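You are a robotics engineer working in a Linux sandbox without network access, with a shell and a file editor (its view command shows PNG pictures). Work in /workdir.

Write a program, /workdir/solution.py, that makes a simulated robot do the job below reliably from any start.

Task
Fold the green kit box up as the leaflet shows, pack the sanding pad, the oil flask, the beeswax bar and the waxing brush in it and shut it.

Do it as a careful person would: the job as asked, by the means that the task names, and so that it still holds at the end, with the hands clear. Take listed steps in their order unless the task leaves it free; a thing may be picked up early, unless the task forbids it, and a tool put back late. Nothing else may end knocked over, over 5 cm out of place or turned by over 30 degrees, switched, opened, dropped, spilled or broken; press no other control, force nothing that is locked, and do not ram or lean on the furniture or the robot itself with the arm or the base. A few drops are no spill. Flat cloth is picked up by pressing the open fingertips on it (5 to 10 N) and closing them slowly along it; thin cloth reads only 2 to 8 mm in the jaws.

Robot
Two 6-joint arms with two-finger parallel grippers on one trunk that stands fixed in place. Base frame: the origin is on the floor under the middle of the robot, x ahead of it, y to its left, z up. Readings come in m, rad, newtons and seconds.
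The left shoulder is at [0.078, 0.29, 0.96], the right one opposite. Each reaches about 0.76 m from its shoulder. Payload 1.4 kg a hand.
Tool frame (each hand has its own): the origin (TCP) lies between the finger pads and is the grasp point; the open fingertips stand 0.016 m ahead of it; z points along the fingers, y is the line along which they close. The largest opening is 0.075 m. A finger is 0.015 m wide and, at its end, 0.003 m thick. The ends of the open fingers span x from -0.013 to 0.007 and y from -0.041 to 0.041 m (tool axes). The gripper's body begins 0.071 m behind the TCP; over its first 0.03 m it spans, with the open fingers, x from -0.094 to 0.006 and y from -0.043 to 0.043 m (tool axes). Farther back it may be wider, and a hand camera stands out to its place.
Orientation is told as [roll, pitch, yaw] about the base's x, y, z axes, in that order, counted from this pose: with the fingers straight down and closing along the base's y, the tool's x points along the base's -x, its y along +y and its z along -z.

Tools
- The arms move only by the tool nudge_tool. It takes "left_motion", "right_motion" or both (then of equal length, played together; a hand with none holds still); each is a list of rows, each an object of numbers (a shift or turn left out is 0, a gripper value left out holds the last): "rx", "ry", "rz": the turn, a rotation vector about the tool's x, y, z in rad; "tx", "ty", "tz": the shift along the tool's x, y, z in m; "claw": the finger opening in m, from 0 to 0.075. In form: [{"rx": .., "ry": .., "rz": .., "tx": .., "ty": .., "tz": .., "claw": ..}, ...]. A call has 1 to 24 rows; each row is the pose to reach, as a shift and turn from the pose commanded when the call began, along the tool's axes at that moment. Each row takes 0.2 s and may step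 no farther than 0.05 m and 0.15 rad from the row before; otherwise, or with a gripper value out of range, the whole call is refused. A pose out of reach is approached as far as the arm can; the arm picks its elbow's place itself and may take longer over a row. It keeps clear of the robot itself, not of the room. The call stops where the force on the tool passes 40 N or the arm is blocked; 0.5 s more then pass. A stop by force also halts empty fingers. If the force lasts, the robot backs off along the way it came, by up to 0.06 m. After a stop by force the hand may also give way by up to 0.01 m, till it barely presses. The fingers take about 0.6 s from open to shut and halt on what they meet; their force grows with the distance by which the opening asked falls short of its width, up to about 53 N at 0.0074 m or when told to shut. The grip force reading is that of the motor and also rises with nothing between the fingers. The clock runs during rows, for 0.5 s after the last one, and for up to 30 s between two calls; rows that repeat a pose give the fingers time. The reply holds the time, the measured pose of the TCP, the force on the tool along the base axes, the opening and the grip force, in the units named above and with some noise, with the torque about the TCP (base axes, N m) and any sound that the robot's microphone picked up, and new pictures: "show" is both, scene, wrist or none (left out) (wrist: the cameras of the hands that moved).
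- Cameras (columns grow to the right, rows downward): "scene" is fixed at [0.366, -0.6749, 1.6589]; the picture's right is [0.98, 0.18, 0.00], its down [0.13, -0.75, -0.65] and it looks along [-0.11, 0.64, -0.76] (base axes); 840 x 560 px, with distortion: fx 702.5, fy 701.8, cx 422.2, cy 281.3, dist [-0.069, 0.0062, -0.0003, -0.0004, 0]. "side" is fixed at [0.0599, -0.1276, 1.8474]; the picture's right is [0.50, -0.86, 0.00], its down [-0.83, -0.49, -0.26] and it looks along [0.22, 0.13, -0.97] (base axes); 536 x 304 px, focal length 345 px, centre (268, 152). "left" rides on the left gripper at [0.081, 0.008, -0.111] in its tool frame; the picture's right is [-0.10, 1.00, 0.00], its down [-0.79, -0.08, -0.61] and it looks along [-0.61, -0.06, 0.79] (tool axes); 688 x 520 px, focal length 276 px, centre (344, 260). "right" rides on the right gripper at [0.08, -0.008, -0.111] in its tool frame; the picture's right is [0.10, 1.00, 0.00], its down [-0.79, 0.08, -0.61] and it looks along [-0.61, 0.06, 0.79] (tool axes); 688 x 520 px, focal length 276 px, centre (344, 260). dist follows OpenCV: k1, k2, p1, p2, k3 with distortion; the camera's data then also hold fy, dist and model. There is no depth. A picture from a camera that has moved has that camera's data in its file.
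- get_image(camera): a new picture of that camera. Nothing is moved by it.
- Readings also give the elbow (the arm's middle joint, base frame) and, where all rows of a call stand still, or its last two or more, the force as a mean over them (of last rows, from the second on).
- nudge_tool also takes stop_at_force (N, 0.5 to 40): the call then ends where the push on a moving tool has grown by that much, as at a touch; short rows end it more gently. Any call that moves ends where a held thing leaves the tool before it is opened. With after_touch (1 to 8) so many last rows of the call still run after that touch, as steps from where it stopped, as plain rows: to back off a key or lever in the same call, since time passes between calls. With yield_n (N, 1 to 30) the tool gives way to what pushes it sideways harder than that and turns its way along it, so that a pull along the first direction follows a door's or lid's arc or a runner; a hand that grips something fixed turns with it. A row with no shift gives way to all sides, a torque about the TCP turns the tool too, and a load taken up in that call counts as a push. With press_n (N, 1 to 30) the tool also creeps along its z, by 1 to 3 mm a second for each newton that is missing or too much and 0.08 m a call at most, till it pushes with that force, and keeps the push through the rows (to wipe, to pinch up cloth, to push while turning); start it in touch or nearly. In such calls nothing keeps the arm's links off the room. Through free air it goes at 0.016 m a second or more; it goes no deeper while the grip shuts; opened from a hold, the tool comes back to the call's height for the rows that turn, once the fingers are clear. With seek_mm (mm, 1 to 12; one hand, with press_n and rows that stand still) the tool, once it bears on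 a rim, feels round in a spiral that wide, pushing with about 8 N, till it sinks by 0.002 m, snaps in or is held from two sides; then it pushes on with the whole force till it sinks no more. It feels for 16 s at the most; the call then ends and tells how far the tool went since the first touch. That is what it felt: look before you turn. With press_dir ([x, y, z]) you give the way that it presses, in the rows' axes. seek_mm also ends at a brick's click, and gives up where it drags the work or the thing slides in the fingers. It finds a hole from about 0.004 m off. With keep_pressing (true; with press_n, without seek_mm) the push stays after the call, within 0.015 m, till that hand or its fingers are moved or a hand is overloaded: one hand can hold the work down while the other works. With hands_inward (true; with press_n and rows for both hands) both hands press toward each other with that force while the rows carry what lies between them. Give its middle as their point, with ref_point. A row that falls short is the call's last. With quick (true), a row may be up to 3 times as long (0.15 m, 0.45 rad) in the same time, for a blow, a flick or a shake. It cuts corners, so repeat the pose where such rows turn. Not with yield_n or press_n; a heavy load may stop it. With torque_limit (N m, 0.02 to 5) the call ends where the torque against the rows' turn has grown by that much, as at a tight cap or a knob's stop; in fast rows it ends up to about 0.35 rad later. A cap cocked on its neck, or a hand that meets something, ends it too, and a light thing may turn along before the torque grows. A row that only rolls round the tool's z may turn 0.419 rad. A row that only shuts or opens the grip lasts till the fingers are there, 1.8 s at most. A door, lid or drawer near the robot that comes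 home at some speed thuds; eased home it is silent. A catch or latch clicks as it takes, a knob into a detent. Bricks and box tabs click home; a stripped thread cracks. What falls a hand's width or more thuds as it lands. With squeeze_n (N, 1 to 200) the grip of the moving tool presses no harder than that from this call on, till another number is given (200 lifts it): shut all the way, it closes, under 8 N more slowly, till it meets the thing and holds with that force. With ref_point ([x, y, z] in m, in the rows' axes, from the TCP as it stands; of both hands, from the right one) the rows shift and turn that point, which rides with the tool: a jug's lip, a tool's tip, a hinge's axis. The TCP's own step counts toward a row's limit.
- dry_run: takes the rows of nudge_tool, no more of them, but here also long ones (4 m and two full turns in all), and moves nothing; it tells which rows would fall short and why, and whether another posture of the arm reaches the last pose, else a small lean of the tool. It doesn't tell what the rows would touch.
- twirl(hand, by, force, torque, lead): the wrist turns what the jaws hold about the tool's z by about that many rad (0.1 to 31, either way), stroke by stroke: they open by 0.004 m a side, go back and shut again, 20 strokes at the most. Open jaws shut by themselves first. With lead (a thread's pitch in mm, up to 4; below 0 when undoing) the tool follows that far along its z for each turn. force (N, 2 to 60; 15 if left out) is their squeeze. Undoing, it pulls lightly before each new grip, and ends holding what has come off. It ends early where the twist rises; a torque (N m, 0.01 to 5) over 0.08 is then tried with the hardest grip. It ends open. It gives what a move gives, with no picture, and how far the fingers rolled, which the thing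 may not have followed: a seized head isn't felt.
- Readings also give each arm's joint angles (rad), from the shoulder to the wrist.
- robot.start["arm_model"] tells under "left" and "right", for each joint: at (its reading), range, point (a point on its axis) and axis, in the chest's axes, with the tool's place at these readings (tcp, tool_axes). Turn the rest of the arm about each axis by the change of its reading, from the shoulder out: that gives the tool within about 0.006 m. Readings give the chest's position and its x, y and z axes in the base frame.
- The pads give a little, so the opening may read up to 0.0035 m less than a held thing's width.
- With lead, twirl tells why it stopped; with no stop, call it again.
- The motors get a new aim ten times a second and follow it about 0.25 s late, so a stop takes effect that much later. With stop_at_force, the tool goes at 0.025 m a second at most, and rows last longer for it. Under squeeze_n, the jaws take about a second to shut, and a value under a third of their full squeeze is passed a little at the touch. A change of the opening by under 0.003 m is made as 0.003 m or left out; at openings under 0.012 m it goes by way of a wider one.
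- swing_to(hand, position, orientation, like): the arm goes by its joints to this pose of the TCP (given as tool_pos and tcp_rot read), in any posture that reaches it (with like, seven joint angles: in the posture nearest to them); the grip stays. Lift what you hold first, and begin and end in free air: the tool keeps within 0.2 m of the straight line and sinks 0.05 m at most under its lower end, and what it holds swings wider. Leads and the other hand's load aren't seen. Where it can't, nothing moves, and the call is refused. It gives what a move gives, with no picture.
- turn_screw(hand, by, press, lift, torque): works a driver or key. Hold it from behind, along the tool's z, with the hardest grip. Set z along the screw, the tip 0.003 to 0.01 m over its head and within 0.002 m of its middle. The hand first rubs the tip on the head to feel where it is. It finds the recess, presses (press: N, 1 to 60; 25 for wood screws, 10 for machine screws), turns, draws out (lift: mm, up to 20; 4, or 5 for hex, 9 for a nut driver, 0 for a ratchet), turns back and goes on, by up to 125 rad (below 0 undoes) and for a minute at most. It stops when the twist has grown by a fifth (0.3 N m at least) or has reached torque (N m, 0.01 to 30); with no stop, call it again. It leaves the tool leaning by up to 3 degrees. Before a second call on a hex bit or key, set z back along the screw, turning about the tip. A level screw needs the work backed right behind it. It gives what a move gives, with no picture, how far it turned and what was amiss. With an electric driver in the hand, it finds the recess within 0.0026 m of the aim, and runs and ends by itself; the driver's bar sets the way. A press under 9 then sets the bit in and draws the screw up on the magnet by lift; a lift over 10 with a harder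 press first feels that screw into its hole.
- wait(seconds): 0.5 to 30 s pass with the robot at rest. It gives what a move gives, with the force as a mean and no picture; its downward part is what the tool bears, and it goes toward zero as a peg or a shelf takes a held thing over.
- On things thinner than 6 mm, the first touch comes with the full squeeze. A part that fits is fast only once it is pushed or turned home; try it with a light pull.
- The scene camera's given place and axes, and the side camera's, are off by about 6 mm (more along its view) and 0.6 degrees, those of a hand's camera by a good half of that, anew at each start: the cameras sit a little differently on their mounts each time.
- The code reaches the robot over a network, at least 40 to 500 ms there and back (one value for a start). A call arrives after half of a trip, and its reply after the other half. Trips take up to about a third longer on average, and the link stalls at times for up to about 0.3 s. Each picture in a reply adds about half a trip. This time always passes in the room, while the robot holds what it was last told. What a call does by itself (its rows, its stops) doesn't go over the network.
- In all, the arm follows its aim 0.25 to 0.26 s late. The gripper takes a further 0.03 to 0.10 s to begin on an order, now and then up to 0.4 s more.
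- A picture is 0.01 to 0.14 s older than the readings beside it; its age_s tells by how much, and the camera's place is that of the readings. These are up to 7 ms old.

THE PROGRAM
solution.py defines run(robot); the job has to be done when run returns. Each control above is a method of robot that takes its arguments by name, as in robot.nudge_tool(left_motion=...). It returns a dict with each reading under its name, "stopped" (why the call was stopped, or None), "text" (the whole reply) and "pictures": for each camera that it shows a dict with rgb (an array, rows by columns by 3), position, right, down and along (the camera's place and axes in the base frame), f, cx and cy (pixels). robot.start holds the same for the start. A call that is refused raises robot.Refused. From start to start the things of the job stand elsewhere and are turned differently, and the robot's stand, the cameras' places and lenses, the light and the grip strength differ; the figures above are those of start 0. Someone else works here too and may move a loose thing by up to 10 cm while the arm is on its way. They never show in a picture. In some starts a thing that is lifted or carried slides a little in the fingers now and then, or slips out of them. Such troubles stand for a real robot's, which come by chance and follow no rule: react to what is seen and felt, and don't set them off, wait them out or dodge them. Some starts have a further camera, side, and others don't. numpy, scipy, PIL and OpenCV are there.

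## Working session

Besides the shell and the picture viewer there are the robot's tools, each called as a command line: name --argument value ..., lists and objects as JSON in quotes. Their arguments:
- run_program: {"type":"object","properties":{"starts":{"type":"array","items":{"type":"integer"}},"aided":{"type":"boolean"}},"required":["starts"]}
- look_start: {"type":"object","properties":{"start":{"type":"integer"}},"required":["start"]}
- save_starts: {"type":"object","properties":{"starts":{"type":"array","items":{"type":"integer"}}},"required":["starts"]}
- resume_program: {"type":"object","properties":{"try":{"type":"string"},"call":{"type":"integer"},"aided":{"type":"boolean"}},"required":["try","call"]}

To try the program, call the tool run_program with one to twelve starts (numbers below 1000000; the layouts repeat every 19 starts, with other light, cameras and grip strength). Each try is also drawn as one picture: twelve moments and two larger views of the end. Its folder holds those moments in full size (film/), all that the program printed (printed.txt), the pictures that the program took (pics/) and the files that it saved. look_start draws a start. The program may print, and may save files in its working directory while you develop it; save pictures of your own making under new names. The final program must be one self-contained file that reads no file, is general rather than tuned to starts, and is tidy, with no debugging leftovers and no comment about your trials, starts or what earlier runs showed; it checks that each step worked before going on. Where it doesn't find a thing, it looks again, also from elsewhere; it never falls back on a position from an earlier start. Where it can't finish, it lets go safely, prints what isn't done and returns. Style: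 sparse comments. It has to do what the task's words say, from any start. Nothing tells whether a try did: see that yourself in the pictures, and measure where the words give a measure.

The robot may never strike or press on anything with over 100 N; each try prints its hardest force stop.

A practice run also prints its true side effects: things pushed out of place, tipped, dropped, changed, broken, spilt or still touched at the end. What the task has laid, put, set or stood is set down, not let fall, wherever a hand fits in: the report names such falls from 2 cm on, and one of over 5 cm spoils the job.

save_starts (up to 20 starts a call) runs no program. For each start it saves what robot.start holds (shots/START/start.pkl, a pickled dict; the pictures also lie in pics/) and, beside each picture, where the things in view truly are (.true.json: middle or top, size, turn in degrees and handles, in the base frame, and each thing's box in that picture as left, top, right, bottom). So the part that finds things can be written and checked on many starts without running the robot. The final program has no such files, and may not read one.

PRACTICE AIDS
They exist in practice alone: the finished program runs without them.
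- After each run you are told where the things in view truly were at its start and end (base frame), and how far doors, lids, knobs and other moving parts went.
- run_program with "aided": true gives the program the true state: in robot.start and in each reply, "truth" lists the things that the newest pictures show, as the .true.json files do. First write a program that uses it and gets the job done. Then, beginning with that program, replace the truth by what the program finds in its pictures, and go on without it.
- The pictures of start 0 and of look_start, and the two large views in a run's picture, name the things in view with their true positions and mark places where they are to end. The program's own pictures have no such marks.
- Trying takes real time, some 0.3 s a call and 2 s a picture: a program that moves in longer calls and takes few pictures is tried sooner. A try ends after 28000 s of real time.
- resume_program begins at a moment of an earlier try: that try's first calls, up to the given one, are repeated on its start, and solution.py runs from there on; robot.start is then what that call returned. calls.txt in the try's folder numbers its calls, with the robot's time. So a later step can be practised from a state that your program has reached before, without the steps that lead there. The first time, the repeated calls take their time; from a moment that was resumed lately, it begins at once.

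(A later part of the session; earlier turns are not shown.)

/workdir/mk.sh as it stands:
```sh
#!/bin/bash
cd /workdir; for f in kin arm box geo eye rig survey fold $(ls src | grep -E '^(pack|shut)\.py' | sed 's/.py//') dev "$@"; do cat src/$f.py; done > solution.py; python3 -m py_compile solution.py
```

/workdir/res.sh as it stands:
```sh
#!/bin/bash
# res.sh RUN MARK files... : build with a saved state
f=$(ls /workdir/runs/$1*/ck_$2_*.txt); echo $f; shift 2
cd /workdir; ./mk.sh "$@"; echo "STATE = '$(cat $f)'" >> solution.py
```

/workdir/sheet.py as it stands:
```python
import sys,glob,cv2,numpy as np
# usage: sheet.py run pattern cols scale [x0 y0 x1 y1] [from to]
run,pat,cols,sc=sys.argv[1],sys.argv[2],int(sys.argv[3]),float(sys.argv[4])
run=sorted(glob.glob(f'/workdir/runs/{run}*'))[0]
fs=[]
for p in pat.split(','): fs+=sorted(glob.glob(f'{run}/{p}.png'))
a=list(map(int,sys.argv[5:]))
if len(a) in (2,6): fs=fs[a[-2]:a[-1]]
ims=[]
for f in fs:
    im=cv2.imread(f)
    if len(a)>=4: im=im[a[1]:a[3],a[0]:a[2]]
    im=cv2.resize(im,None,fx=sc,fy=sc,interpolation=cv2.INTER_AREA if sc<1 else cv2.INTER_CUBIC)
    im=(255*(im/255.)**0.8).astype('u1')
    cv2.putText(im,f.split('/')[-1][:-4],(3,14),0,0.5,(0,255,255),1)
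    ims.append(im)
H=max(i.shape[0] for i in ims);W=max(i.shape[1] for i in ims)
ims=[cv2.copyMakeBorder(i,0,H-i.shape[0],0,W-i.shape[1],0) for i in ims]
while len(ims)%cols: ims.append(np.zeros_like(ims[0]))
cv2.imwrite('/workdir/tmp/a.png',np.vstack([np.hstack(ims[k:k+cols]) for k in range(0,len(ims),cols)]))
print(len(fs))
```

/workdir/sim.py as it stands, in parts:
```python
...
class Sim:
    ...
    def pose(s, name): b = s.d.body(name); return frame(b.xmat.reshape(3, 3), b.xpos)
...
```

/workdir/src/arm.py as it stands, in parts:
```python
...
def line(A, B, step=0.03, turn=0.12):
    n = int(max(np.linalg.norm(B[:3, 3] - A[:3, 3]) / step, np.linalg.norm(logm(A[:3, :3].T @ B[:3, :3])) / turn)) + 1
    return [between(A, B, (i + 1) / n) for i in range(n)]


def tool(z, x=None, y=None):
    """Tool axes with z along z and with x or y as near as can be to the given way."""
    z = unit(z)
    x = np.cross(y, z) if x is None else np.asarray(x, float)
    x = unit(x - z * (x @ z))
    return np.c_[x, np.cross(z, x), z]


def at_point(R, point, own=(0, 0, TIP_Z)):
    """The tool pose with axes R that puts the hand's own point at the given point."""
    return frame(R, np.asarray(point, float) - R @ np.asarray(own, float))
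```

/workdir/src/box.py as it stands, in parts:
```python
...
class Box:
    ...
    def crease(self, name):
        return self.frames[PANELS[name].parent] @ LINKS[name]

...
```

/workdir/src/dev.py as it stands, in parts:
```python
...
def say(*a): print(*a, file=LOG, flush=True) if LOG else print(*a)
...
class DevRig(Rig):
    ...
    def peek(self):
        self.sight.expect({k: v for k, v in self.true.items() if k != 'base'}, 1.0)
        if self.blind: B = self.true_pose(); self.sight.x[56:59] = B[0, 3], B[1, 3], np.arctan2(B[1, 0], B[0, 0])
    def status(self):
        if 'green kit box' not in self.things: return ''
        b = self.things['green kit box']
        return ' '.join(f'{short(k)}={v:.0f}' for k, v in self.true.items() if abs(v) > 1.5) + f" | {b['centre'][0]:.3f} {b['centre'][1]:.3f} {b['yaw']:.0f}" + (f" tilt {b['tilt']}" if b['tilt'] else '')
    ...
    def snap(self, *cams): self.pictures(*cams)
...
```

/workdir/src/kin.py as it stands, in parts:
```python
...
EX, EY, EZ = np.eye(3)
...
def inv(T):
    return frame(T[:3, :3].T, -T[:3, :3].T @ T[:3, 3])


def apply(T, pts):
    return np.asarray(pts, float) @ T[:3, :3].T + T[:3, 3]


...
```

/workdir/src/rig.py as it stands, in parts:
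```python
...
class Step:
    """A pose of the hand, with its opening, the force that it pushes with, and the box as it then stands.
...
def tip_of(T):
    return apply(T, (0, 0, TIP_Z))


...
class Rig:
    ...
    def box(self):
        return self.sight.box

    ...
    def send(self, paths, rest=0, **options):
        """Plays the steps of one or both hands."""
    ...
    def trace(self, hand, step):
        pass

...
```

View /workdir/start0/pics/000_scene.png

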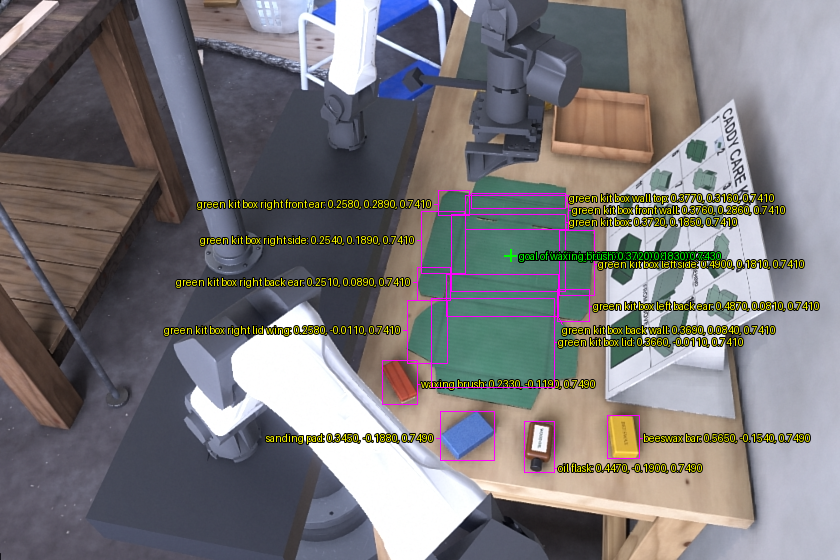

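```bash
cd /workdir && ls runs/02[2-7]*/ck_* ; tail -32 runs/023_start15/log.txt | cut -c1-230; cat runs/023_start15/calls.txt | head -3; tail -4 runs/023_start15/calls.txt | cut -c1-200
```

```text
runs/022_start12/ck_cal_26.txt
runs/022_start12/ck_frontears_176.txt
runs/022_start12/ck_peeled_231.txt
runs/022_start12/ck_sides_138.txt
runs/022_start15/ck_cal_26.txt
runs/022_start15/ck_frontears_266.txt
runs/022_start15/ck_peeled_285.txt
runs/022_start15/ck_sides_212.txt
runs/022_start5/ck_cal_28.txt
runs/022_start5/ck_sides_141.txt
runs/023_start15/ck_tray_327.txt
runs/025_start15/ck_rolled_319.txt
   292 l fw:2 wt:1 iw:20 err [-0.7  1.3  0.6] load [ 0.9 -2.9  3.3] w 0/0 g 41 fw=2 wt=3 iw=21 ls=78 lfe=82 rs=76 rfe=87 rbe=-8 | 0.442 0.067 166
   293 l fw:5 wt:3 iw:25 err [-0.1 -1.   2. ] load [ 1.  -4.4  3.2] w 0/0 g 41 fw=4 wt=7 iw=28 ls=78 lfe=82 rs=76 rfe=87 rbe=-8 | 0.442 0.067 166
   294 l fw:7 wt:5 iw:30 err [-0.4 -3.7  0.7] load [ 1.7 -5.5  2.8] w 0/0 g 41 fw=4 wt=11 iw=36 ls=78 lfe=82 rs=76 rfe=87 rbe=-8 | 0.442 0.067 166
   295 l fw:9 wt:7 iw:35 err [-0.5 -4.9 -0.2] load [ 1.6 -5.2  3.1] w 0/0 g 41 fw=7 wt=12 iw=38 ls=78 lfe=82 rs=76 rfe=87 rbe=-8 | 0.442 0.067 166
   296 l fw:11 wt:10 iw:40 err [-0.3 -3.9 -1.9] load [ 2.  -4.6  3.6] w 0/0 g 41 fw=9 wt=13 iw=42 ls=78 lfe=82 rs=76 rfe=87 rbe=-8 | 0.442 0.067 166
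   297 l fw:14 wt:12 iw:45 err [-0.1 -3.5 -1.2] load [ 1.8 -3.9  4. ] w 0/0 g 41 fw=12 wt=14 iw=48 ls=78 lfe=82 rs=76 rfe=87 rbe=-8 | 0.442 0.067 166
   298 l fw:21 wt:12 iw:46 err [-0.4 -1.4 -5.3] load [ 2.  -3.3  4.7] w 0/0 g 41 fw=16 wt=14 iw=53 ls=78 lfe=82 rs=76 rfe=87 rbe=-8 | 0.442 0.067 166
   299 l fw:30 wt:13 iw:46 err [-0.2  0.7 -5.4] load [ 1.9 -2.9  4.9] w 0/0 g 41 fw=24 wt=14 iw=53 ls=78 lfe=82 rs=76 rfe=87 rbe=-8 | 0.442 0.067 166
   300 l fw:38 wt:13 iw:47 err [-0.8  2.2 -6.3] load [ 2.  -2.8  4.8] w 0/0 g 41 fw=32 wt=14 iw=54 ls=78 lfe=82 rs=76 rfe=87 rbe=-8 | 0.442 0.067 166
   301 l fw:47 wt:13 iw:47 err [-0.3  0.8 -4.5] load [ 1.6 -2.1  3.7] w 12/12 g 0 fw=44 wt=12 iw=54 ls=78 lfe=82 rs=76 rfe=87 rbe=-8 | 0.442 0.067 166
   302 l fw:56 wt:14 iw:47 err [-0.5  4.  -4.6] load [ 1.2 -2.   2.8] w 27/27 g 0 fw=52 wt=12 iw=54 ls=78 lfe=82 rs=76 rfe=87 rbe=-8 | 0.442 0.067 166
   303 l fw:65 wt:14 iw:47 err [-0.3  1.7 -2.7] load [ 1.3 -1.2  1.9] w 42/42 g 0 fw=64 wt=11 iw=52 ls=78 lfe=82 rs=76 rfe=87 rbe=-8 | 0.442 0.067 166
   304 l fw:73 wt:14 iw:47 err [-0.4  2.  -2.8] load [ 1.  -0.6  0.9] w 58/58 g 0 fw=73 wt=11 iw=53 ls=77 lfe=85 rs=76 rfe=87 rbe=-8 | 0.442 0.067 166
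   305 l fw:82 wt:14 iw:48 err [-0.4  1.5 -5.9] load [0.4 0.2 0.6] w 46/45 g 0 fw=82 wt=12 iw=56 ls=76 lfe=87 rs=76 rfe=87 rbe=-8 | 0.442 0.067 166
   306 l fw:85 wt:18 iw:50 err [-0.6  0.4 -2.4] load [0.5 0.5 1.6] w 49/49 g 1 fw=88 wt=11 iw=54 ls=76 lfe=89 rs=76 rfe=89 rbe=-8 | 0.442 0.067 166
   307 l fw:88 wt:22 iw:52 err [-0.7  3.2  1.9] load [ 0.8 -0.   0.1] w 52/52 g 0 fw=91 wt=10 iw=56 ls=76 lfe=92 rs=76 rfe=92 rbe=-8 | 0.442 0.067 166
   308 l fw:89 wt:27 iw:55 err [-0.7  3.9  4.3] load [ 1.2 -0.9 -1.3] w 55/54 g 1 fw=91 wt=10 iw=62 ls=77 lfe=92 rs=77 rfe=92 rbe=-8 | 0.442 0.067 166
   309 l fw:89 wt:32 iw:59 err [-0.7  3.6  5.4] load [ 1.6 -1.9 -3.3] w 55/55 g 0 fw=91 wt=10 iw=71 ls=77 lfe=92 rs=77 rfe=92 rbe=-8 | 0.442 0.067 166
   310 l fw:89 wt:37 iw:62 err [-0.8  3.5  4.9] load [ 1.5 -3.  -6.7] w 52/53 g 0 fw=91 wt=9 iw=82 ls=78 lfe=92 rs=78 rfe=92 rbe=-8 | 0.442 0.067 166
   311 l fw:90 wt:43 iw:65 err [-0.4  3.1  8.2] load [ 2.  -3.7 -8.7] w 48/48 g 0 fw=91 wt=10 iw=86 ls=79 lfe=92 rs=79 rfe=92 rbe=-8 | 0.442 0.067 166
   312 l fw:90 wt:48 iw:69 err [-0.7  1.3 10.6] load [  2.2  -4.2 -11.7] w 45/45 g 0 fw=91 wt=10 iw=91 ls=79 lfe=92 rs=79 rfe=92 rbe=-8 | 0.442 0.067 166
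   313 l fw:90 wt:54 iw:72 err [-1.  -0.3 11.6] load [  2.1  -3.4 -11.8] w 42/41 g 0 fw=91 wt=12 iw=97 ls=80 lfe=92 rs=80 rfe=92 rbe=-8 | 0.442 0.067 166
   314 l fw:90 wt:60 iw:75 err [-0.6 -1.2 13.3] load [  2.   -2.4 -14. ] w 39/37 g 14 fw=91 wt=11 iw=103 ls=81 lfe=91 rs=81 rfe=91 rbe=-8 | 0.442 0.067 166
   315 l fw:90 wt:66 iw:78 err [-0.7 -1.1 14.4] load [  2.2  -1.7 -13. ] w 36/33 g 18 fw=90 wt=13 iw=109 ls=82 lfe=90 rs=82 rfe=90 rbe=-8 | 0.442 0.067 166
   316 l fw:90 wt:72 iw:81 err [-0.7 -0.7 16.8] load [  2.3  -1.1 -14.5] w 31/28 g 29 fw=90 wt=14 iw=115 ls=83 lfe=90 rs=83 rfe=90 rbe=-8 | 0.442 0.067 166
   317 l fw:90 wt:78 iw:84 err [-0.4 -2.  18.5] load [  2.1  -0.1 -14.5] w 26/23 g 27 fw=90 wt=18 iw=118 ls=84 lfe=90 rs=84 rfe=90 rbe=-8 | 0.442 0.067 166
   318 l fw:90 wt:84 iw:87 err [-0.1 -3.4 20.3] load [  2.3   0.9 -14.8] w 22/20 g 26 fw=90 wt=25 iw=120 ls=85 lfe=91 rs=85 rfe=91 rbe=-8 | 0.442 0.067 166
   319 l fw:90 wt:90 iw:90 err [-0.4 -4.8 20.2] load [  2.    1.3 -14.1] w 17/16 g 15 fw=90 wt=36 iw=124 ls=87 lfe=90 rs=87 rfe=90 rbe=-8 | 0.442 0.067 165
   322 l fw:90 wt:90 iw:90 err [-0.1 -1.2 17.5] load [  1.9   0.8 -12.2] w 11/16 g 28 fw=91 wt=53 iw=124 ls=87 lfe=90 rs=87 rfe=90 rbe=-8 | 0.442 0.067 165
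=> fw=89 wt=44 iw=113 ls=87 lfe=90 rs=87 rfe=90 rbe=-8 | 0.442 0.067 165
MARK tray 327 t 517.4 fw=89 wt=44 iw=113 ls=87 lfe=90 rs=87 rfe=90 rbe=-8 | 0.442 0.067 165
END 327 517.4 fw=89 wt=44 iw=113 ls=87 lfe=90 rs=87 rfe=90 rbe=-8 | 0.442 0.067 165
1 5.2 s nudge_tool
2 6.5 s nudge_tool
3 6.8 s get_image
324 515.5 s get_image
325 517.4 s nudge_tool
326 517.7 s get_image
327 518.1 s get_image
```

```bash
cd /workdir && cat sim.py | head -150; cat tmp/lab.py tmp/s2.py
```

```text
# offline replica of the robot and box, for developing motions
import numpy as np, mujoco, cv2, pickle, json, glob
exec(open('/workdir/src/kin.py').read())
K = np.array([75, 75, 80, 14, 12, 10.]); FR = np.array([4.5, 12, 10, 7.5, 7.5, 7]) / 1000 * K
F = lambda v: ' '.join(f'{x:.6g}' for x in np.ravel(v))
def rect(x0, x1, y0, y1): return [(x0, y0), (x1, y0), (x1, y1), (x0, y1)]
def mir(p, s): return [(s * x, y) for x, y in p]
WING = [(87.1, -134), (96, -136), (105.5, -142.3), (114.5, -152.8), (123.3, -166.5), (131.8, -183), (131.8, -242.4), (87.1, -259.5)]
# name: parent, pivot, axis, outline, crease length
PAN = {'base': (None, (0, 0), None, rect(-91.5, 91.5, -74.1, 74.1), 0)}
for s, n, m in ((1, 'left', 'f'), (-1, 'right', 'n')):
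    PAN[n + ' side'] = ('base', (s * 91.5, 0), (0, -s, 0), mir(rect(91.5, 144.6, -72.2, 72.2), s), 144)
    for t, e in ((1, 'front'), (-1, 'back')):
        PAN[f'{n} {e} ear'] = (n + ' side', (0, t * 70.8), (t, 0, 0), mir([(95, t * 70.8), (142.6, t * 70.8), (142.6, t * 112), (132.7, t * 131), (95, t * 131)], s), 47.6)
PAN['front wall'] = ('base', (0, 74.1), (1, 0, 0), rect(-92.8, 92.8, 74.1, 127), 183)
PAN['wall top'] = ('front wall', (0, 127), (1, 0, 0), rect(-88.8, 88.8, 127, 134), 177)
PAN['inner wall'] = ('wall top', (0, 134), (1, 0, 0), [(-88.6, 134), (88.6, 134), (85.3, 185.3), (-85.3, 185.3)], 177)
PAN['back wall'] = ('base', (0, -74.1), (-1, 0, 0), rect(-91.8, 91.8, -127.1, -74.1), 183)
PAN['lid'] = ('back wall', (0, -127.1), (-1, 0, 0), rect(-87.1, 87.1, -264.9, -127.1), 174)
for s, n in ((1, 'left'), (-1, 'right')): PAN[n + ' lid wing'] = ('lid', (s * 87.1, 0), (0, -s, 0), mir(WING, s), 125)
PAN['lid flap'] = ('lid', (0, -264.9), (-1, 0, 0), [(-82, -264.9), (82, -264.9), (71.5, -309.4), (-71.5, -309.4)], 164)
PROFILE = [(16, -3, 1.5), (-13, -25, 6), (-36, -48, 14), (-55, -92, 21), (-71, -92, 21)]
ITEMS = {'sanding pad': (66, 40, 18), 'oil flask': (71, 36, 19), 'beeswax bar': (60, 34, 18), 'waxing brush': (68, 28, 19)}

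def kept(th): return np.maximum(0.56 * (th - rad(12)), 0.65 * th - rad(14.4))
def layout(n):
    D = {}
    for f in glob.glob(f'/workdir/shots/{n}/pics/*.true.json'):
        for x in json.load(open(f))['things']: D[x['name']] = x
    return D
EDGE = [0.165, .215, .18, .32, .245, .215, .26, .2, .175, .185, .275, .275, .225, .215, .19, .268, .22, .315, .185]

def build(n, P):
    D = layout(n); meshes = []
    def mesh(v): meshes.append(f'<mesh name="m{len(meshes)}" vertex="{F(v)}"/>'); return f'type="mesh" mesh="m{len(meshes) - 1}"'
    def panel(name):
        par, piv, ax, out, L = PAN[name]
        area = cv2.contourArea(np.array(out, 'f4')) * 1e-6
        if len(out) == 4 and out[0][0] == out[3][0] and out[1][0] == out[2][0]:
            o = np.array(out) / 1000; g = f'type="box" pos="{F(o.mean(0))} 0" size="{F(np.ptp(o, axis=0) / 2)} 0.0015"'
        else: g = mesh([(x / 1000, y / 1000, z) for x, y in out for z in (-.0015, .0015)])
        s = f'<geom name="{name}" {g} mass="{area * 0.55}" friction="{P["card"]}" contype="1" conaffinity="7"/>'
        s += ''.join(f'<body name="{k}"><joint name="{k}" pos="{v[1][0] / 1000} {v[1][1] / 1000} 0" axis="{F(v[2])}" stiffness="{P["k"] * v[4] / 1000}" damping="{0.02 * v[4] / 1000}" armature="2e-5" range="-60 {P["top"]}"/>{panel(k)}</body>' for k, v in PAN.items() if v[0] == name)
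        return s
    b = D['green kit box']
    w = f'<body name="base" pos="{b["centre"][0]} {b["centre"][1]} 0.7415" euler="0 0 {b["yaw"] + 180}"><freejoint/>{panel("base")}</body>'
    for k, v in ITEMS.items():
        x = D.get(k)
        w += f'<body name="{k}" pos="{F(x["centre"][:2])} {0.74 + v[2] / 2000}" euler="0 0 {x["yaw"]}"><freejoint/><geom name="{k}" type="box" size="{F(np.array(v) / 2000)}" mass="0.035" friction="0.5" contype="1" conaffinity="7"/></body>'
    act = eq = ''
    for i, h in enumerate(HANDS):
        c = f'contype="{2 << i}" conaffinity="{1 + (4 >> i)}" friction="{P["finger"]}"'
        J = lambda j, ax: f'<joint name="{h}{j}" axis="{ax}" armature="0.03" damping="{K[j] / 14}" frictionloss="{FR[j]}" solimpfriction="0.9999 0.9999 0.001" solreffriction="0.004 1" range="{deg(Q_LOW[j]) - 3} {deg(Q_HIGH[j]) + 3}"/>'
        fing = ''
        for s in (1, -1):
            fing += f'<body name="{h}f{s}" gravcomp="1"><joint name="{h}f{s}" type="slide" axis="0 {s} 0" range="0 0.0375" armature="1" damping="300"/>'
            for A, B in zip(PROFILE[:-1], PROFILE[1:]):
                fing += f'<geom name="{h} finger{s}_{A[0]}" {mesh([(x / 1000, s * y / 1000, z / 1000) for z, bk, t in (A, B) for x in (7, bk) for y in (0, t)])} mass="0.02" {c}/>'
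            fing += '</body>'
        fe = FORE * np.array([-np.sin(FORE_BEND), 0, np.cos(FORE_BEND)])
        w += f'''<body pos="{F(BASES[h])}" gravcomp="1">{J(0, "0 0 1")}<geom size=".04" mass=".2" contype="0" conaffinity="0"/>
<body pos="0.02 0 0" gravcomp="1">{J(1, "0 1 0")}<geom name="{h} upper" type="capsule" fromto="0 0 0 0 0 {UPPER}" size=".035" mass="1.4" {c}/>
<body pos="0 0 {UPPER}" gravcomp="1">{J(2, "0 1 0")}<geom name="{h} fore" type="capsule" fromto="0 0 0 {F(fe)}" size=".035" mass="1" {c}/>
<body pos="{F(fe)}" gravcomp="1">{J(3, "0 1 0")}<geom name="{h} wrist" size=".042" mass=".45" {c}/><geom name="{h} motor" type="cylinder" fromto="-0.085 0 {WRIST} -0.035 0 {WRIST}" size=".032" mass=".3" {c}/>
<body pos="0 0 {WRIST}" gravcomp="1">{J(4, "1 0 0")}<geom size=".03" mass=".3" contype="0" conaffinity="0"/>
<body gravcomp="1">{J(5, "0 0 1")}<geom name="{h} tube" type="cylinder" fromto="0 0 -0.03 0 0 0.066" size=".029" mass=".4" {c}/>
<body name="{h}" pos="{F(TOOL_OFFSET)}" gravcomp="1"><geom name="{h} body" type="box" pos="-0.044 0 -0.086" size=".05 .043 .015" mass=".2" {c}/>
<geom name="{h} stalk" type="box" pos="0.03 0 -0.123" size=".045 .006 .006" mass=".01" {c}/><geom name="{h} camera" type="box" pos="0.087 0 -0.12" euler="0 -38 0" size=".013 .021 .012" mass=".03" {c}/>{fing}</body></body></body></body></body></body></body>'''
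        act += ''.join(f'<position joint="{h}{j}" kp="{K[j]}"/>' for j in range(6)) + f'<motor joint="{h}f1"/>'
        eq += f'<joint joint1="{h}f1" joint2="{h}f-1" solref="0.004 1" solimp="0.99 0.999 0.001"/>'
    xe = EDGE[n]
    xml = f'''<mujoco><option timestep="0.002" integrator="implicitfast" cone="elliptic" impratio="20" noslip_iterations="{P["noslip"]}"><flag multiccd="enable"/></option>
<default><geom solref="0.005 1" solimp="0.97 0.995 0.001"/></default><asset>{"".join(meshes)}</asset>
<worldbody><geom name="table" type="box" pos="{xe + .3} 0.2 0.72" size=".3 .7 .02" friction="{P["table"]}" contype="1" conaffinity="7"/>
<geom name="leaflet" type="box" pos="{xe + .37 + .085} 0.05 0.87" euler="0 33 0" size=".002 .21 .155" contype="1" conaffinity="7"/>{w}</worldbody><actuator>{act}</actuator><equality>{eq}</equality></mujoco>'''
    return mujoco.MjModel.from_xml_string(xml)

class Sim:
    class Refused(Exception): pass
    def __init__(s, n, **P):
        s.P = P = dict(dict(card=0.5, table=0.55, finger=0.8, My=1.3, k=6, top=178, noslip=2, ratio=0.56), **P)
        s.m = m = build(n, P); s.d = d = mujoco.MjData(m)
        st = pickle.load(open(f'/workdir/shots/{n}/start.pkl', 'rb'))
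        s.iq = {h: [m.joint(f'{h}{j}').qposadr[0] for j in range(6)] for h in HANDS}
        s.ig = {h: [m.joint(f'{h}f{j}').qposadr[0] for j in (1, -1)] for h in HANDS}
        s.names = list(PAN)[1:]; s.ih = np.array([m.joint(k).qposadr[0] for k in s.names])
        s.jh = [m.joint(k).id for k in s.names]; s.most = np.zeros(len(s.jh)); s.My = np.array([PAN[k][4] for k in s.names]) / 1000 * P['My']
        s.cmd, s.aim, s.now, s.claw, s.squeeze, s.grip = {}, {}, {}, {}, {}, {}
        for h in HANDS:
            s.cmd[h] = read_pose(st, h); s.aim[h] = ik(h, s.cmd[h])[0]; s.now[h] = s.aim[h].copy(); d.qpos[s.iq[h]] = s.aim[h]; d.qpos[s.ig[h]] = 0.0375; s.claw[h] = 0.075; s.squeeze[h] = 53
        s.touch = {}; s.frames = []; s.film = 0; s.latched = False; s.calls = 0
        s.run(0.1); s.start = dict(s.reply(), pictures=st['pictures'])
    def __getstate__(s): return s.__dict__
    def run(s, T):
        m, d = s.m, s.d
        for _ in range(int(round(T / 0.01))):
            for i, h in enumerate(HANDS):
                s.now[h] += (s.aim[h] - s.now[h]) * 0.1; d.ctrl[7 * i:7 * i + 6] = s.now[h]
                s.grip[h] = np.clip((s.claw[h] - 2 * d.qpos[s.ig[h][0]] - (0.008 if s.claw[h] == 0 else 0)) * 7200, -s.squeeze[h], 30); d.ctrl[7 * i + 6] = 2 * s.grip[h]
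            mujoco.mj_step(m, d, 5)
            th = d.qpos[s.ih]; r = m.qpos_spring[s.ih]
            s.most = np.maximum(s.most, th); m.jnt_stiffness[s.jh] = s.My / np.maximum(rad(12), s.most - kept(s.most))
            m.qpos_spring[s.ih] = r + 0.05 * (np.clip(r, np.minimum(kept(th), th - rad(12)), th + rad(18) + 0.4 * np.maximum(-th - rad(15), 0)) - r)
            if not s.latched:
                k = s.names.index('inner wall'); b = inv(s.pose('base')) @ s.pose('inner wall')
                p = apply(b, [0, 0.187, 0])
                if p[1] > 0.0655 and p[2] < 0.004 and th[k] > 1.2:
                    s.latched = True; s.clicked = True
                    for n in ('front wall', 'wall top', 'inner wall'): m.jnt_range[m.joint(n).id] = rad([88.5, 91.5])
            if int(round(d.time * 100)) % 10 == 0:
                for c in d.contact:
                    a, b = m.geom(c.geom1).name, m.geom(c.geom2).name
                    for x, y in ((a, b), (b, a)):
                        if x.split()[0] in HANDS and x not in PAN: s.touch[x.replace('finger-1', 'finger').replace('finger1', 'finger'), y] = d.time
            if s.film and int(round(d.time * 100)) % s.film == 0: s.frames.append(s.shot())
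    def pose(s, name): b = s.d.body(name); return frame(b.xmat.reshape(3, 3), b.xpos)
    def reply(s):
        r = dict(time=round(s.d.time, 2), stopped=None, text='sound: click' if getattr(s, 'clicked', 0) else '', pictures={}); s.clicked = False
        for h in HANDS:
            q = s.d.qpos[s.iq[h]]; T = fk(h, q); W = np.linalg.solve(jacobian(h, q).T, -K * (s.now[h] - q))
            r.update({h + '_tool_pos': T[:3, 3], h + '_tcp_rot': Rot.from_matrix(T[:3, :3] @ DOWN.T).as_euler('xyz'), h + '_wrist_force': W[:3], h + '_torque': W[3:],
                      h + '_width': 2 * s.d.qpos[s.ig[h][0]], h + '_grip_force': round(max(0, -s.grip[h]), 1)})
        B = s.pose('base')
        r['truth'] = [dict(name='green kit box', centre=B[:3, 3].round(4).tolist(), yaw=deg(np.arctan2(B[1, 0], B[0, 0])) + 180, tilt=round(deg(np.arccos(min(1, B[2, 2])))))]
        r['truth'] += [dict(name='green kit box ' + k, now=deg(a)) for k, a in zip(s.names, s.d.qpos[s.ih])]
        for k in ITEMS: T = s.pose(k); r['truth'].append(dict(name=k, centre=T[:3, 3].round(4).tolist(), yaw=deg(np.arctan2(T[1, 0], T[0, 0]))))
        return r
    def nudge_tool(s, left_motion=None, right_motion=None, squeeze_n=None, **kw):
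        rows = {h: v for h, v in zip(HANDS, (left_motion, right_motion)) if v}; base = dict(s.cmd); s.calls += 1
        for h in rows:
            if squeeze_n: s.squeeze[h] = min(squeeze_n, 53)
        for i in range(len(next(iter(rows.values())))):
            prev = dict(s.aim); new = {}
            for h, v in rows.items():
                r = v[i]; s.cmd[h] = base[h] @ frame(expm([r.get('r' + c, 0) for c in 'xyz']), [r.get('t' + c, 0) for c in 'xyz'])
                new[h] = ik(h, s.cmd[h])[0]; s.claw[h] = r.get('claw', s.claw[h])
            for t in (.25, .5, .75, 1):
                for h in new: s.aim[h] = prev[h] + (new[h] - prev[h]) * t
                s.run(0.05)
        s.run(0.5); r = s.reply(); s.run(0.2)
        for h in rows:
            if np.linalg.norm(r[h + '_wrist_force']) > 38: print('!! FORCE', h, r[h + '_wrist_force'])
        return r
    def wait(s, seconds): s.run(seconds); return s.reply()
    def get_image(s, camera): s.frames.append(s.shot()); return dict(s.reply(), pictures={camera: {}})
    def shot(s):
        m, d = s.m, s.d
        return dict(t=d.time, pos=d.geom_xpos.copy(), mat=d.geom_xmat.copy(), B=s.pose('base'))
    def solids(s):
        from scipy.spatial import ConvexHull
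import sys,time,os; sys.path.insert(0,'/workdir'); os.chdir('/workdir/tmp')
import sim
for f in 'kin arm box geo eye rig survey fold dev'.split(): exec(compile(open(f'/workdir/src/{f}.py').read(), f, 'exec'))
BACKLASH*=0; PRIOR_MEAN[6:10]=0; DevRig.blind=True
def begin(n, **P):
    r=sim.Sim(n, **P); g=DevRig(r); g.peek(); g.leaflet=frame(turn(EY,33),(sim.EDGE[n]+0.37,0.05,TABLE))
    return r,g
def save(r,g,name): pickle.dump((r,dump(g)),open(f'st_{name}.pkl','wb'))
def load(name):
    r,d=pickle.load(open(f'st_{name}.pkl','rb')); r.touch={}; r.frames=[]; r.start=r.reply()
    return r,DevRig(r,base64.b64encode(zlib.compress(d)))
def touches(r):
    print(sorted({(a.split('_')[0] if 'finger' not in a or a.split('_')[1] in ('16',) else a, b) for a,b in r.touch if not a.endswith('_16')}))
BASE=[('base',s) for s in ((0,-0.03),(0,0.03),(0,-0.05),(0,0.05),(0,0))]
exec(open('/workdir/tmp/lab.py').read()); exec(open('/workdir/src/p1.py').read())
for n in sys.argv[1:]:
    r,g=begin(int(n)); t=time.time(); LOG=open(f'log{n}.txt','w')
    g.mark=lambda name: (say('MARK',name,r.d.time,g.status()), g.__dict__.pop('mark'), save(r,g,name+n), setattr(g,'mark',m)); m=g.mark
    try:
        for h in HANDS: g.travel(h, home_pose(h))
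        sides(g); ears(g,'front'); front(g)
    except Trouble as e: say('TROUBLE',e); print('TROUBLE',e)
    print(n,round(time.time()-t),round(r.d.time),g.status(),flush=True); touches(r)
```

```bash
cd /workdir && ls runs/023_start15/pics | tail -6; python3 sheet.py 023_start15 'pics/*' 2 0.9 -4 1000; tail -12 runs/023_start15/calls.txt
```

```text
364_right.json
364_right.png
366_scene.json
366_scene.png
367_left.json
367_left.png
4
316 507.6 s nudge_tool
317 509.2 s nudge_tool
318 510.6 s nudge_tool
319 512.3 s nudge_tool
320 512.6 s get_image
321 513.0 s get_image
322 514.9 s nudge_tool
323 515.1 s get_image
324 515.5 s get_image
325 517.4 s nudge_tool
326 517.7 s get_image
327 518.1 s get_image
```

View /workdir/tmp/a.png

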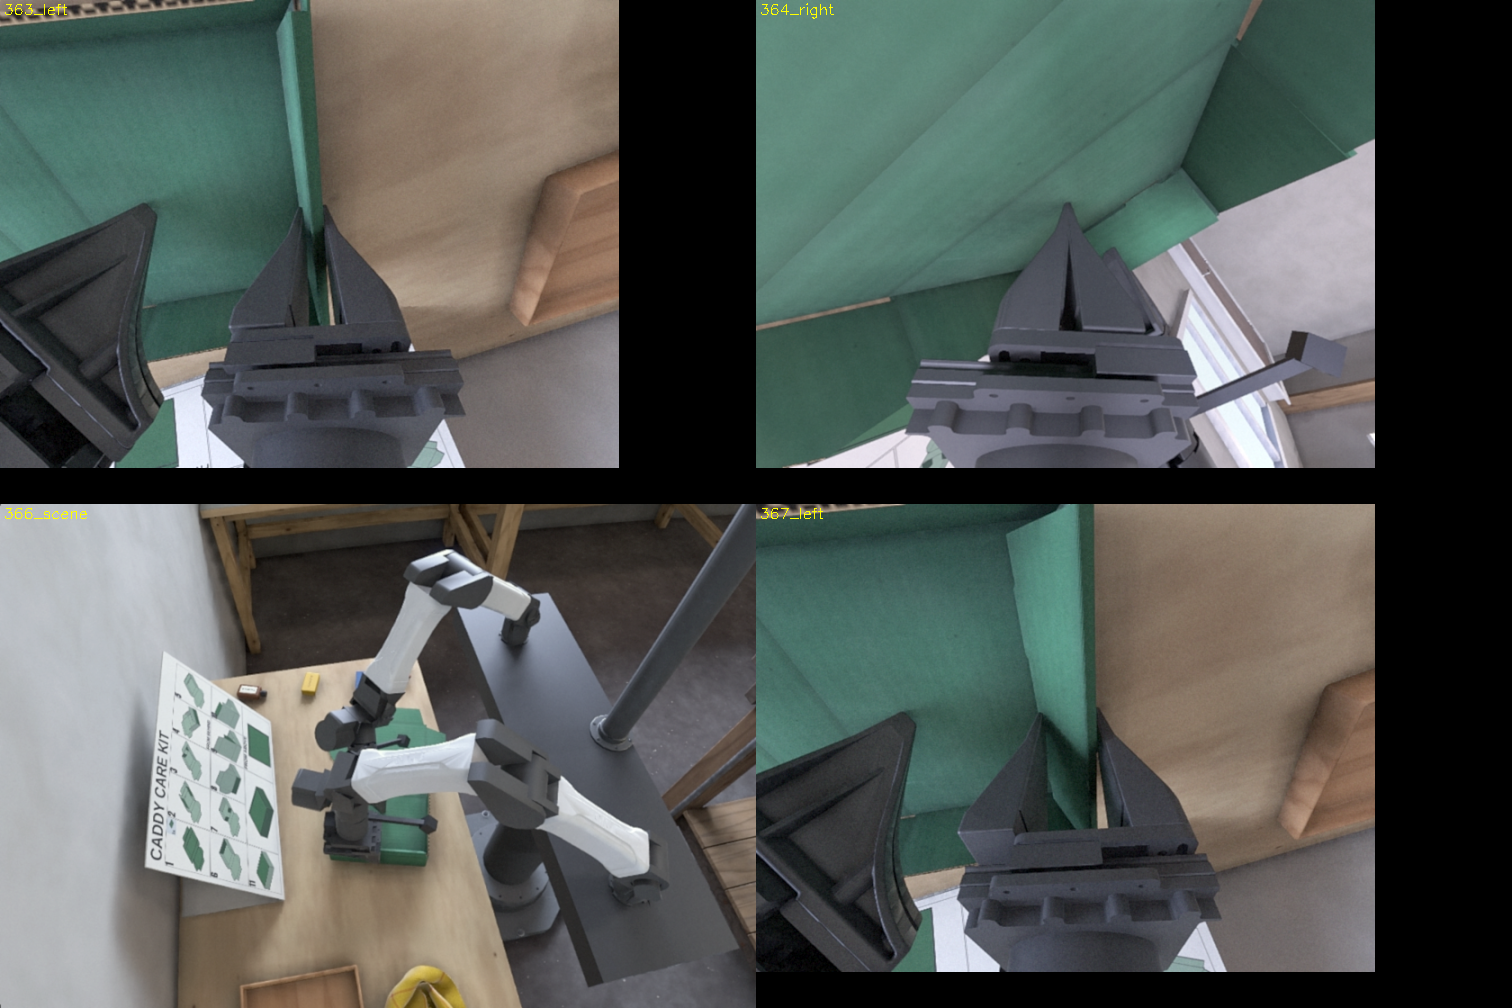

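```bash
cd /workdir && cat > src/p2.py <<'EOF'
def play(g):
    h='left'; arm=g.arms[h]; H=g.box.crease('front wall'); say(g.status(), g.holder, apply(inv(H),tip_of(arm.pose))*1000, arm.pose[:3,:3].T@H[:3,:3])
    g.peek(); arm.bias=np.zeros(6)
    R=tool(-EZ,y=H[:3,0]*np.sign(H[:3,0]@arm.pose[:3,1]))
    p=apply(inv(H),tip_of(arm.pose))
    def at(z): return at_point(R,apply(H,(-0.003,p[1],z)))
    for sq in (20,35):
        g.send({h:[Step(P,0.025) for P in line(arm.pose,at(0.040),0.005,0.05)]},rest=1,squeeze_n=200); g.trace(h,Step(at(0.04)))
        g.send({h:[Step(at(0.040),0.0)]},squeeze_n=sq); g.trace(h,Step(at(0.04)))
        for f in (10,18,24,30,34):
            z=apply(inv(H),tip_of(arm.pose))[2]
            g.send({h:[Step(at(z),None,-f*EZ)]},rest=1); g.trace(h,Step(at(0.04)))
            if z<0.015: break
        g.snap(h)
        z=apply(inv(H),tip_of(arm.pose))[2]
        g.send({h:[Step(at(z),None,-f*EZ*k) for k in (0.6,0.3,0)]},rest=1); g.trace(h,Step(at(0.04)))
    g.send({h:[Step(at(z),0.03)]},rest=1,squeeze_n=200); g.trace(h,Step(at(0.04)))
EOF
./res.sh 023_start15 tray p1 p2
```

```text
/workdir/runs/023_start15/ck_tray_327.txt
```

resume_program --try "023_start15" --call 327 --aided true

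```text
start 15: the program ran to its end; ended at 534 s after 10 calls; force stops 0; side effects: care box is still touched; care box front is still touched; care box inner is still touched; picture: runs/028_start15/film.png
truly, at the start (base frame, m): green kit box middle [0.437, 0.067, 0.741], turned 166.0 degrees; sanding pad middle [0.413, -0.312, 0.749], turned 79.0 degrees; green kit box inside top [0.437, 0.066, 0.743], turned 166.0 degrees; oil flask middle [0.683, -0.333, 0.749], turned 162.0 degrees; beeswax bar middle [0.541, -0.334, 0.749], turned 72.0 degrees; waxing brush middle [0.314, -0.339, 0.749], turned -85.0 degrees; green kit box right back ear middle [0.298, -0.001, 0.741], turned to 0.0 degrees (shut 90.0, open 0.0); green kit box right lid wing middle [0.285, -0.1, 0.741], turned to 0.0 degrees (shut 90.0, open 0.0); green kit box right side middle [0.322, 0.096, 0.741], turned to 0.0 degrees (shut 90.0, open 0.0); green kit box lid flap middle [0.368, -0.211, 0.741], turned to 0.0 degrees (shut 90.0, open 0.0); green kit box back wall middle [0.413, -0.031, 0.741], turned to -0.0 degrees (shut 90.0, open 0.0); green kit box lid middle [0.39, -0.123, 0.741], turned to -0.0 degrees (shut 90.0, open 0.0); green kit box right front ear middle [0.347, 0.193, 0.741], turned to -0.0 degrees (shut 90.0, open 0.0); green kit box left lid wing middle [0.493, -0.152, 0.741], turned to 0.0 degrees (shut 90.0, open 0.0); green kit box left back ear middle [0.527, -0.058, 0.741], turned to 0.0 degrees (shut 90.0, open 0.0); green kit box front wall middle [0.461, 0.165, 0.741], turned to -0.0 degrees (shut 90.0, open 0.0)
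truly, at the end (base frame, m): green kit box middle [0.459, 0.085, 0.784], turned 166.0 degrees; sanding pad middle [0.413, -0.312, 0.749], turned 79.0 degrees; green kit box inside top [0.458, 0.083, 0.785], turned 166.0 degrees; oil flask middle [0.683, -0.333, 0.749], turned 162.0 degrees; beeswax bar middle [0.541, -0.334, 0.749], turned 72.0 degrees; waxing brush middle [0.314, -0.339, 0.749], turned -85.0 degrees; green kit box wall top middle [0.47, 0.138, 0.856], turned to 50.0 degrees (shut 90.0, open 0.0); green kit box inner wall middle [0.471, 0.138, 0.831], turned to 121.8 degrees (shut 90.0, open 0.0); green kit box front wall middle [0.473, 0.148, 0.829], turned to 90.3 degrees (shut 90.0, open 0.0); green kit box back wall middle [0.436, -0.01, 0.759], turned to 2.2 degrees (shut 90.0, open 0.0); green kit box left front ear middle [0.534, 0.129, 0.832], turned to 89.8 degrees (shut 90.0, open 0.0); green kit box right front ear middle [0.411, 0.16, 0.827], turned to 89.8 degrees (shut 90.0, open 0.0); green kit box right side middle [0.367, 0.101, 0.806], turned to 87.8 degrees (shut 90.0, open 0.0); green kit box left side middle [0.546, 0.055, 0.814], turned to 87.8 degrees (shut 90.0, open 0.0); green kit box left back ear middle [0.523, -0.039, 0.788], turned to -0.0 degrees (shut 90.0, open 0.0); green kit box right back ear middle [0.34, 0.008, 0.78], turned to -8.4 degrees (shut 90.0, open 0.0)
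truly, parts that move: green kit box right back ear turns from 90 (shut) to 0 (open) degrees: 0 at the start, -8.5 to 0 on the way, -8.4 at the end; green kit box right lid wing turns from 90 (shut) to 0 (open) degrees: 0 at the start, 0 to 0 on the way, 0 at the end; green kit box right side turns from 90 (shut) to 0 (open) degrees: 0 at the start, 0 to 87.8 on the way, 87.8 at the end; green kit box lid flap turns from 90 (shut) to 0 (open) degrees: 0 at the start, 0 to 0 on the way, 0 at the end; green kit box back wall turns from 90 (shut) to 0 (open) degrees: -0 at the start, -0 to 2.3 on the way, 2.2 at the end; green kit box lid turns from 90 (shut) to 0 (open) degrees: -0 at the start, -0 to -0 on the way, -0 at the end; green kit box right front ear turns from 90 (shut) to 0 (open) degrees: -0 at the start, -0 to 92.3 on the way, 89.8 at the end; green kit box left lid wing turns from 90 (shut) to 0 (open) degrees: 0 at the start, 0 to 0 on the way, 0 at the end
TROUBLE the left hand did not go where it was told
```

```bash
cd /workdir && cat runs/028*/log.txt | cut -c1-200
```

```text
fw=89 wt=44 iw=113 ls=87 lfe=90 rs=87 rfe=90 rbe=-8 | 0.442 0.067 165 right [-6.9 -2.4 20.5] [[-0.   1.  -0. ]
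 [ 1.   0.   0.1]
 [ 0.1 -0.  -1. ]]
   328 l  err [ -2.9  -5.1 -11.8] load [0.  0.7 4.1] w 24/-1 g 2 fw=89 wt=40 iw=112 ls=86 lfe=90 rs=86 rfe=90 rbe=-8 | 0.442 0.067 165
   329 l  err [ -3.6  -0.7 -12.6] load [-0.  -0.1  4.5] w 12/-1 g 15 fw=90 wt=48 iw=123 ls=87 lfe=90 rs=87 rfe=90 rbe=-8 | 0.442 0.067 165
   330 l  err [ -2.6   1.4 -13.7] load [ 0.3 -0.6 -9.6] w 8/-1 g 33 fw=90 wt=58 iw=122 ls=88 lfe=90 rs=88 rfe=90 rbe=-8 | 0.442 0.067 165
   331 l  err [ -3.3   1.1 -14.5] load [  0.1  -0.4 -17.5] w 8/-1 g 33 fw=90 wt=59 iw=121 ls=88 lfe=90 rs=88 rfe=90 rbe=-8 | 0.442 0.067 165
   332 l  err [ -5.8   1.5 -16.2] load [  0.1  -0.4 -23. ] w 8/-1 g 33 fw=90 wt=59 iw=120 ls=88 lfe=90 rs=88 rfe=90 rbe=-8 | 0.442 0.067 166
   333 l  err [ -8.    1.8 -20.7] load [  0.   -0.3 -28.3] w 8/-1 g 33 fw=90 wt=60 iw=120 ls=88 lfe=90 rs=88 rfe=90 rbe=-8 | 0.442 0.067 166
   334 l  err [ -3.4  -1.  -13.5] load [  0.4  -0.1 -36.4] w 8/-1 g 33 fw=90 wt=60 iw=120 ls=88 lfe=90 rs=88 rfe=90 rbe=-8 | 0.441 0.067 166
  SWING left None
TROUBLE the left hand did not go where it was told
END 337 533.9 fw=90 wt=50 iw=122 bw=2 ls=88 lfe=90 rs=88 rfe=90 rbe=-8 | 0.459 0.084 166 tilt 15
```

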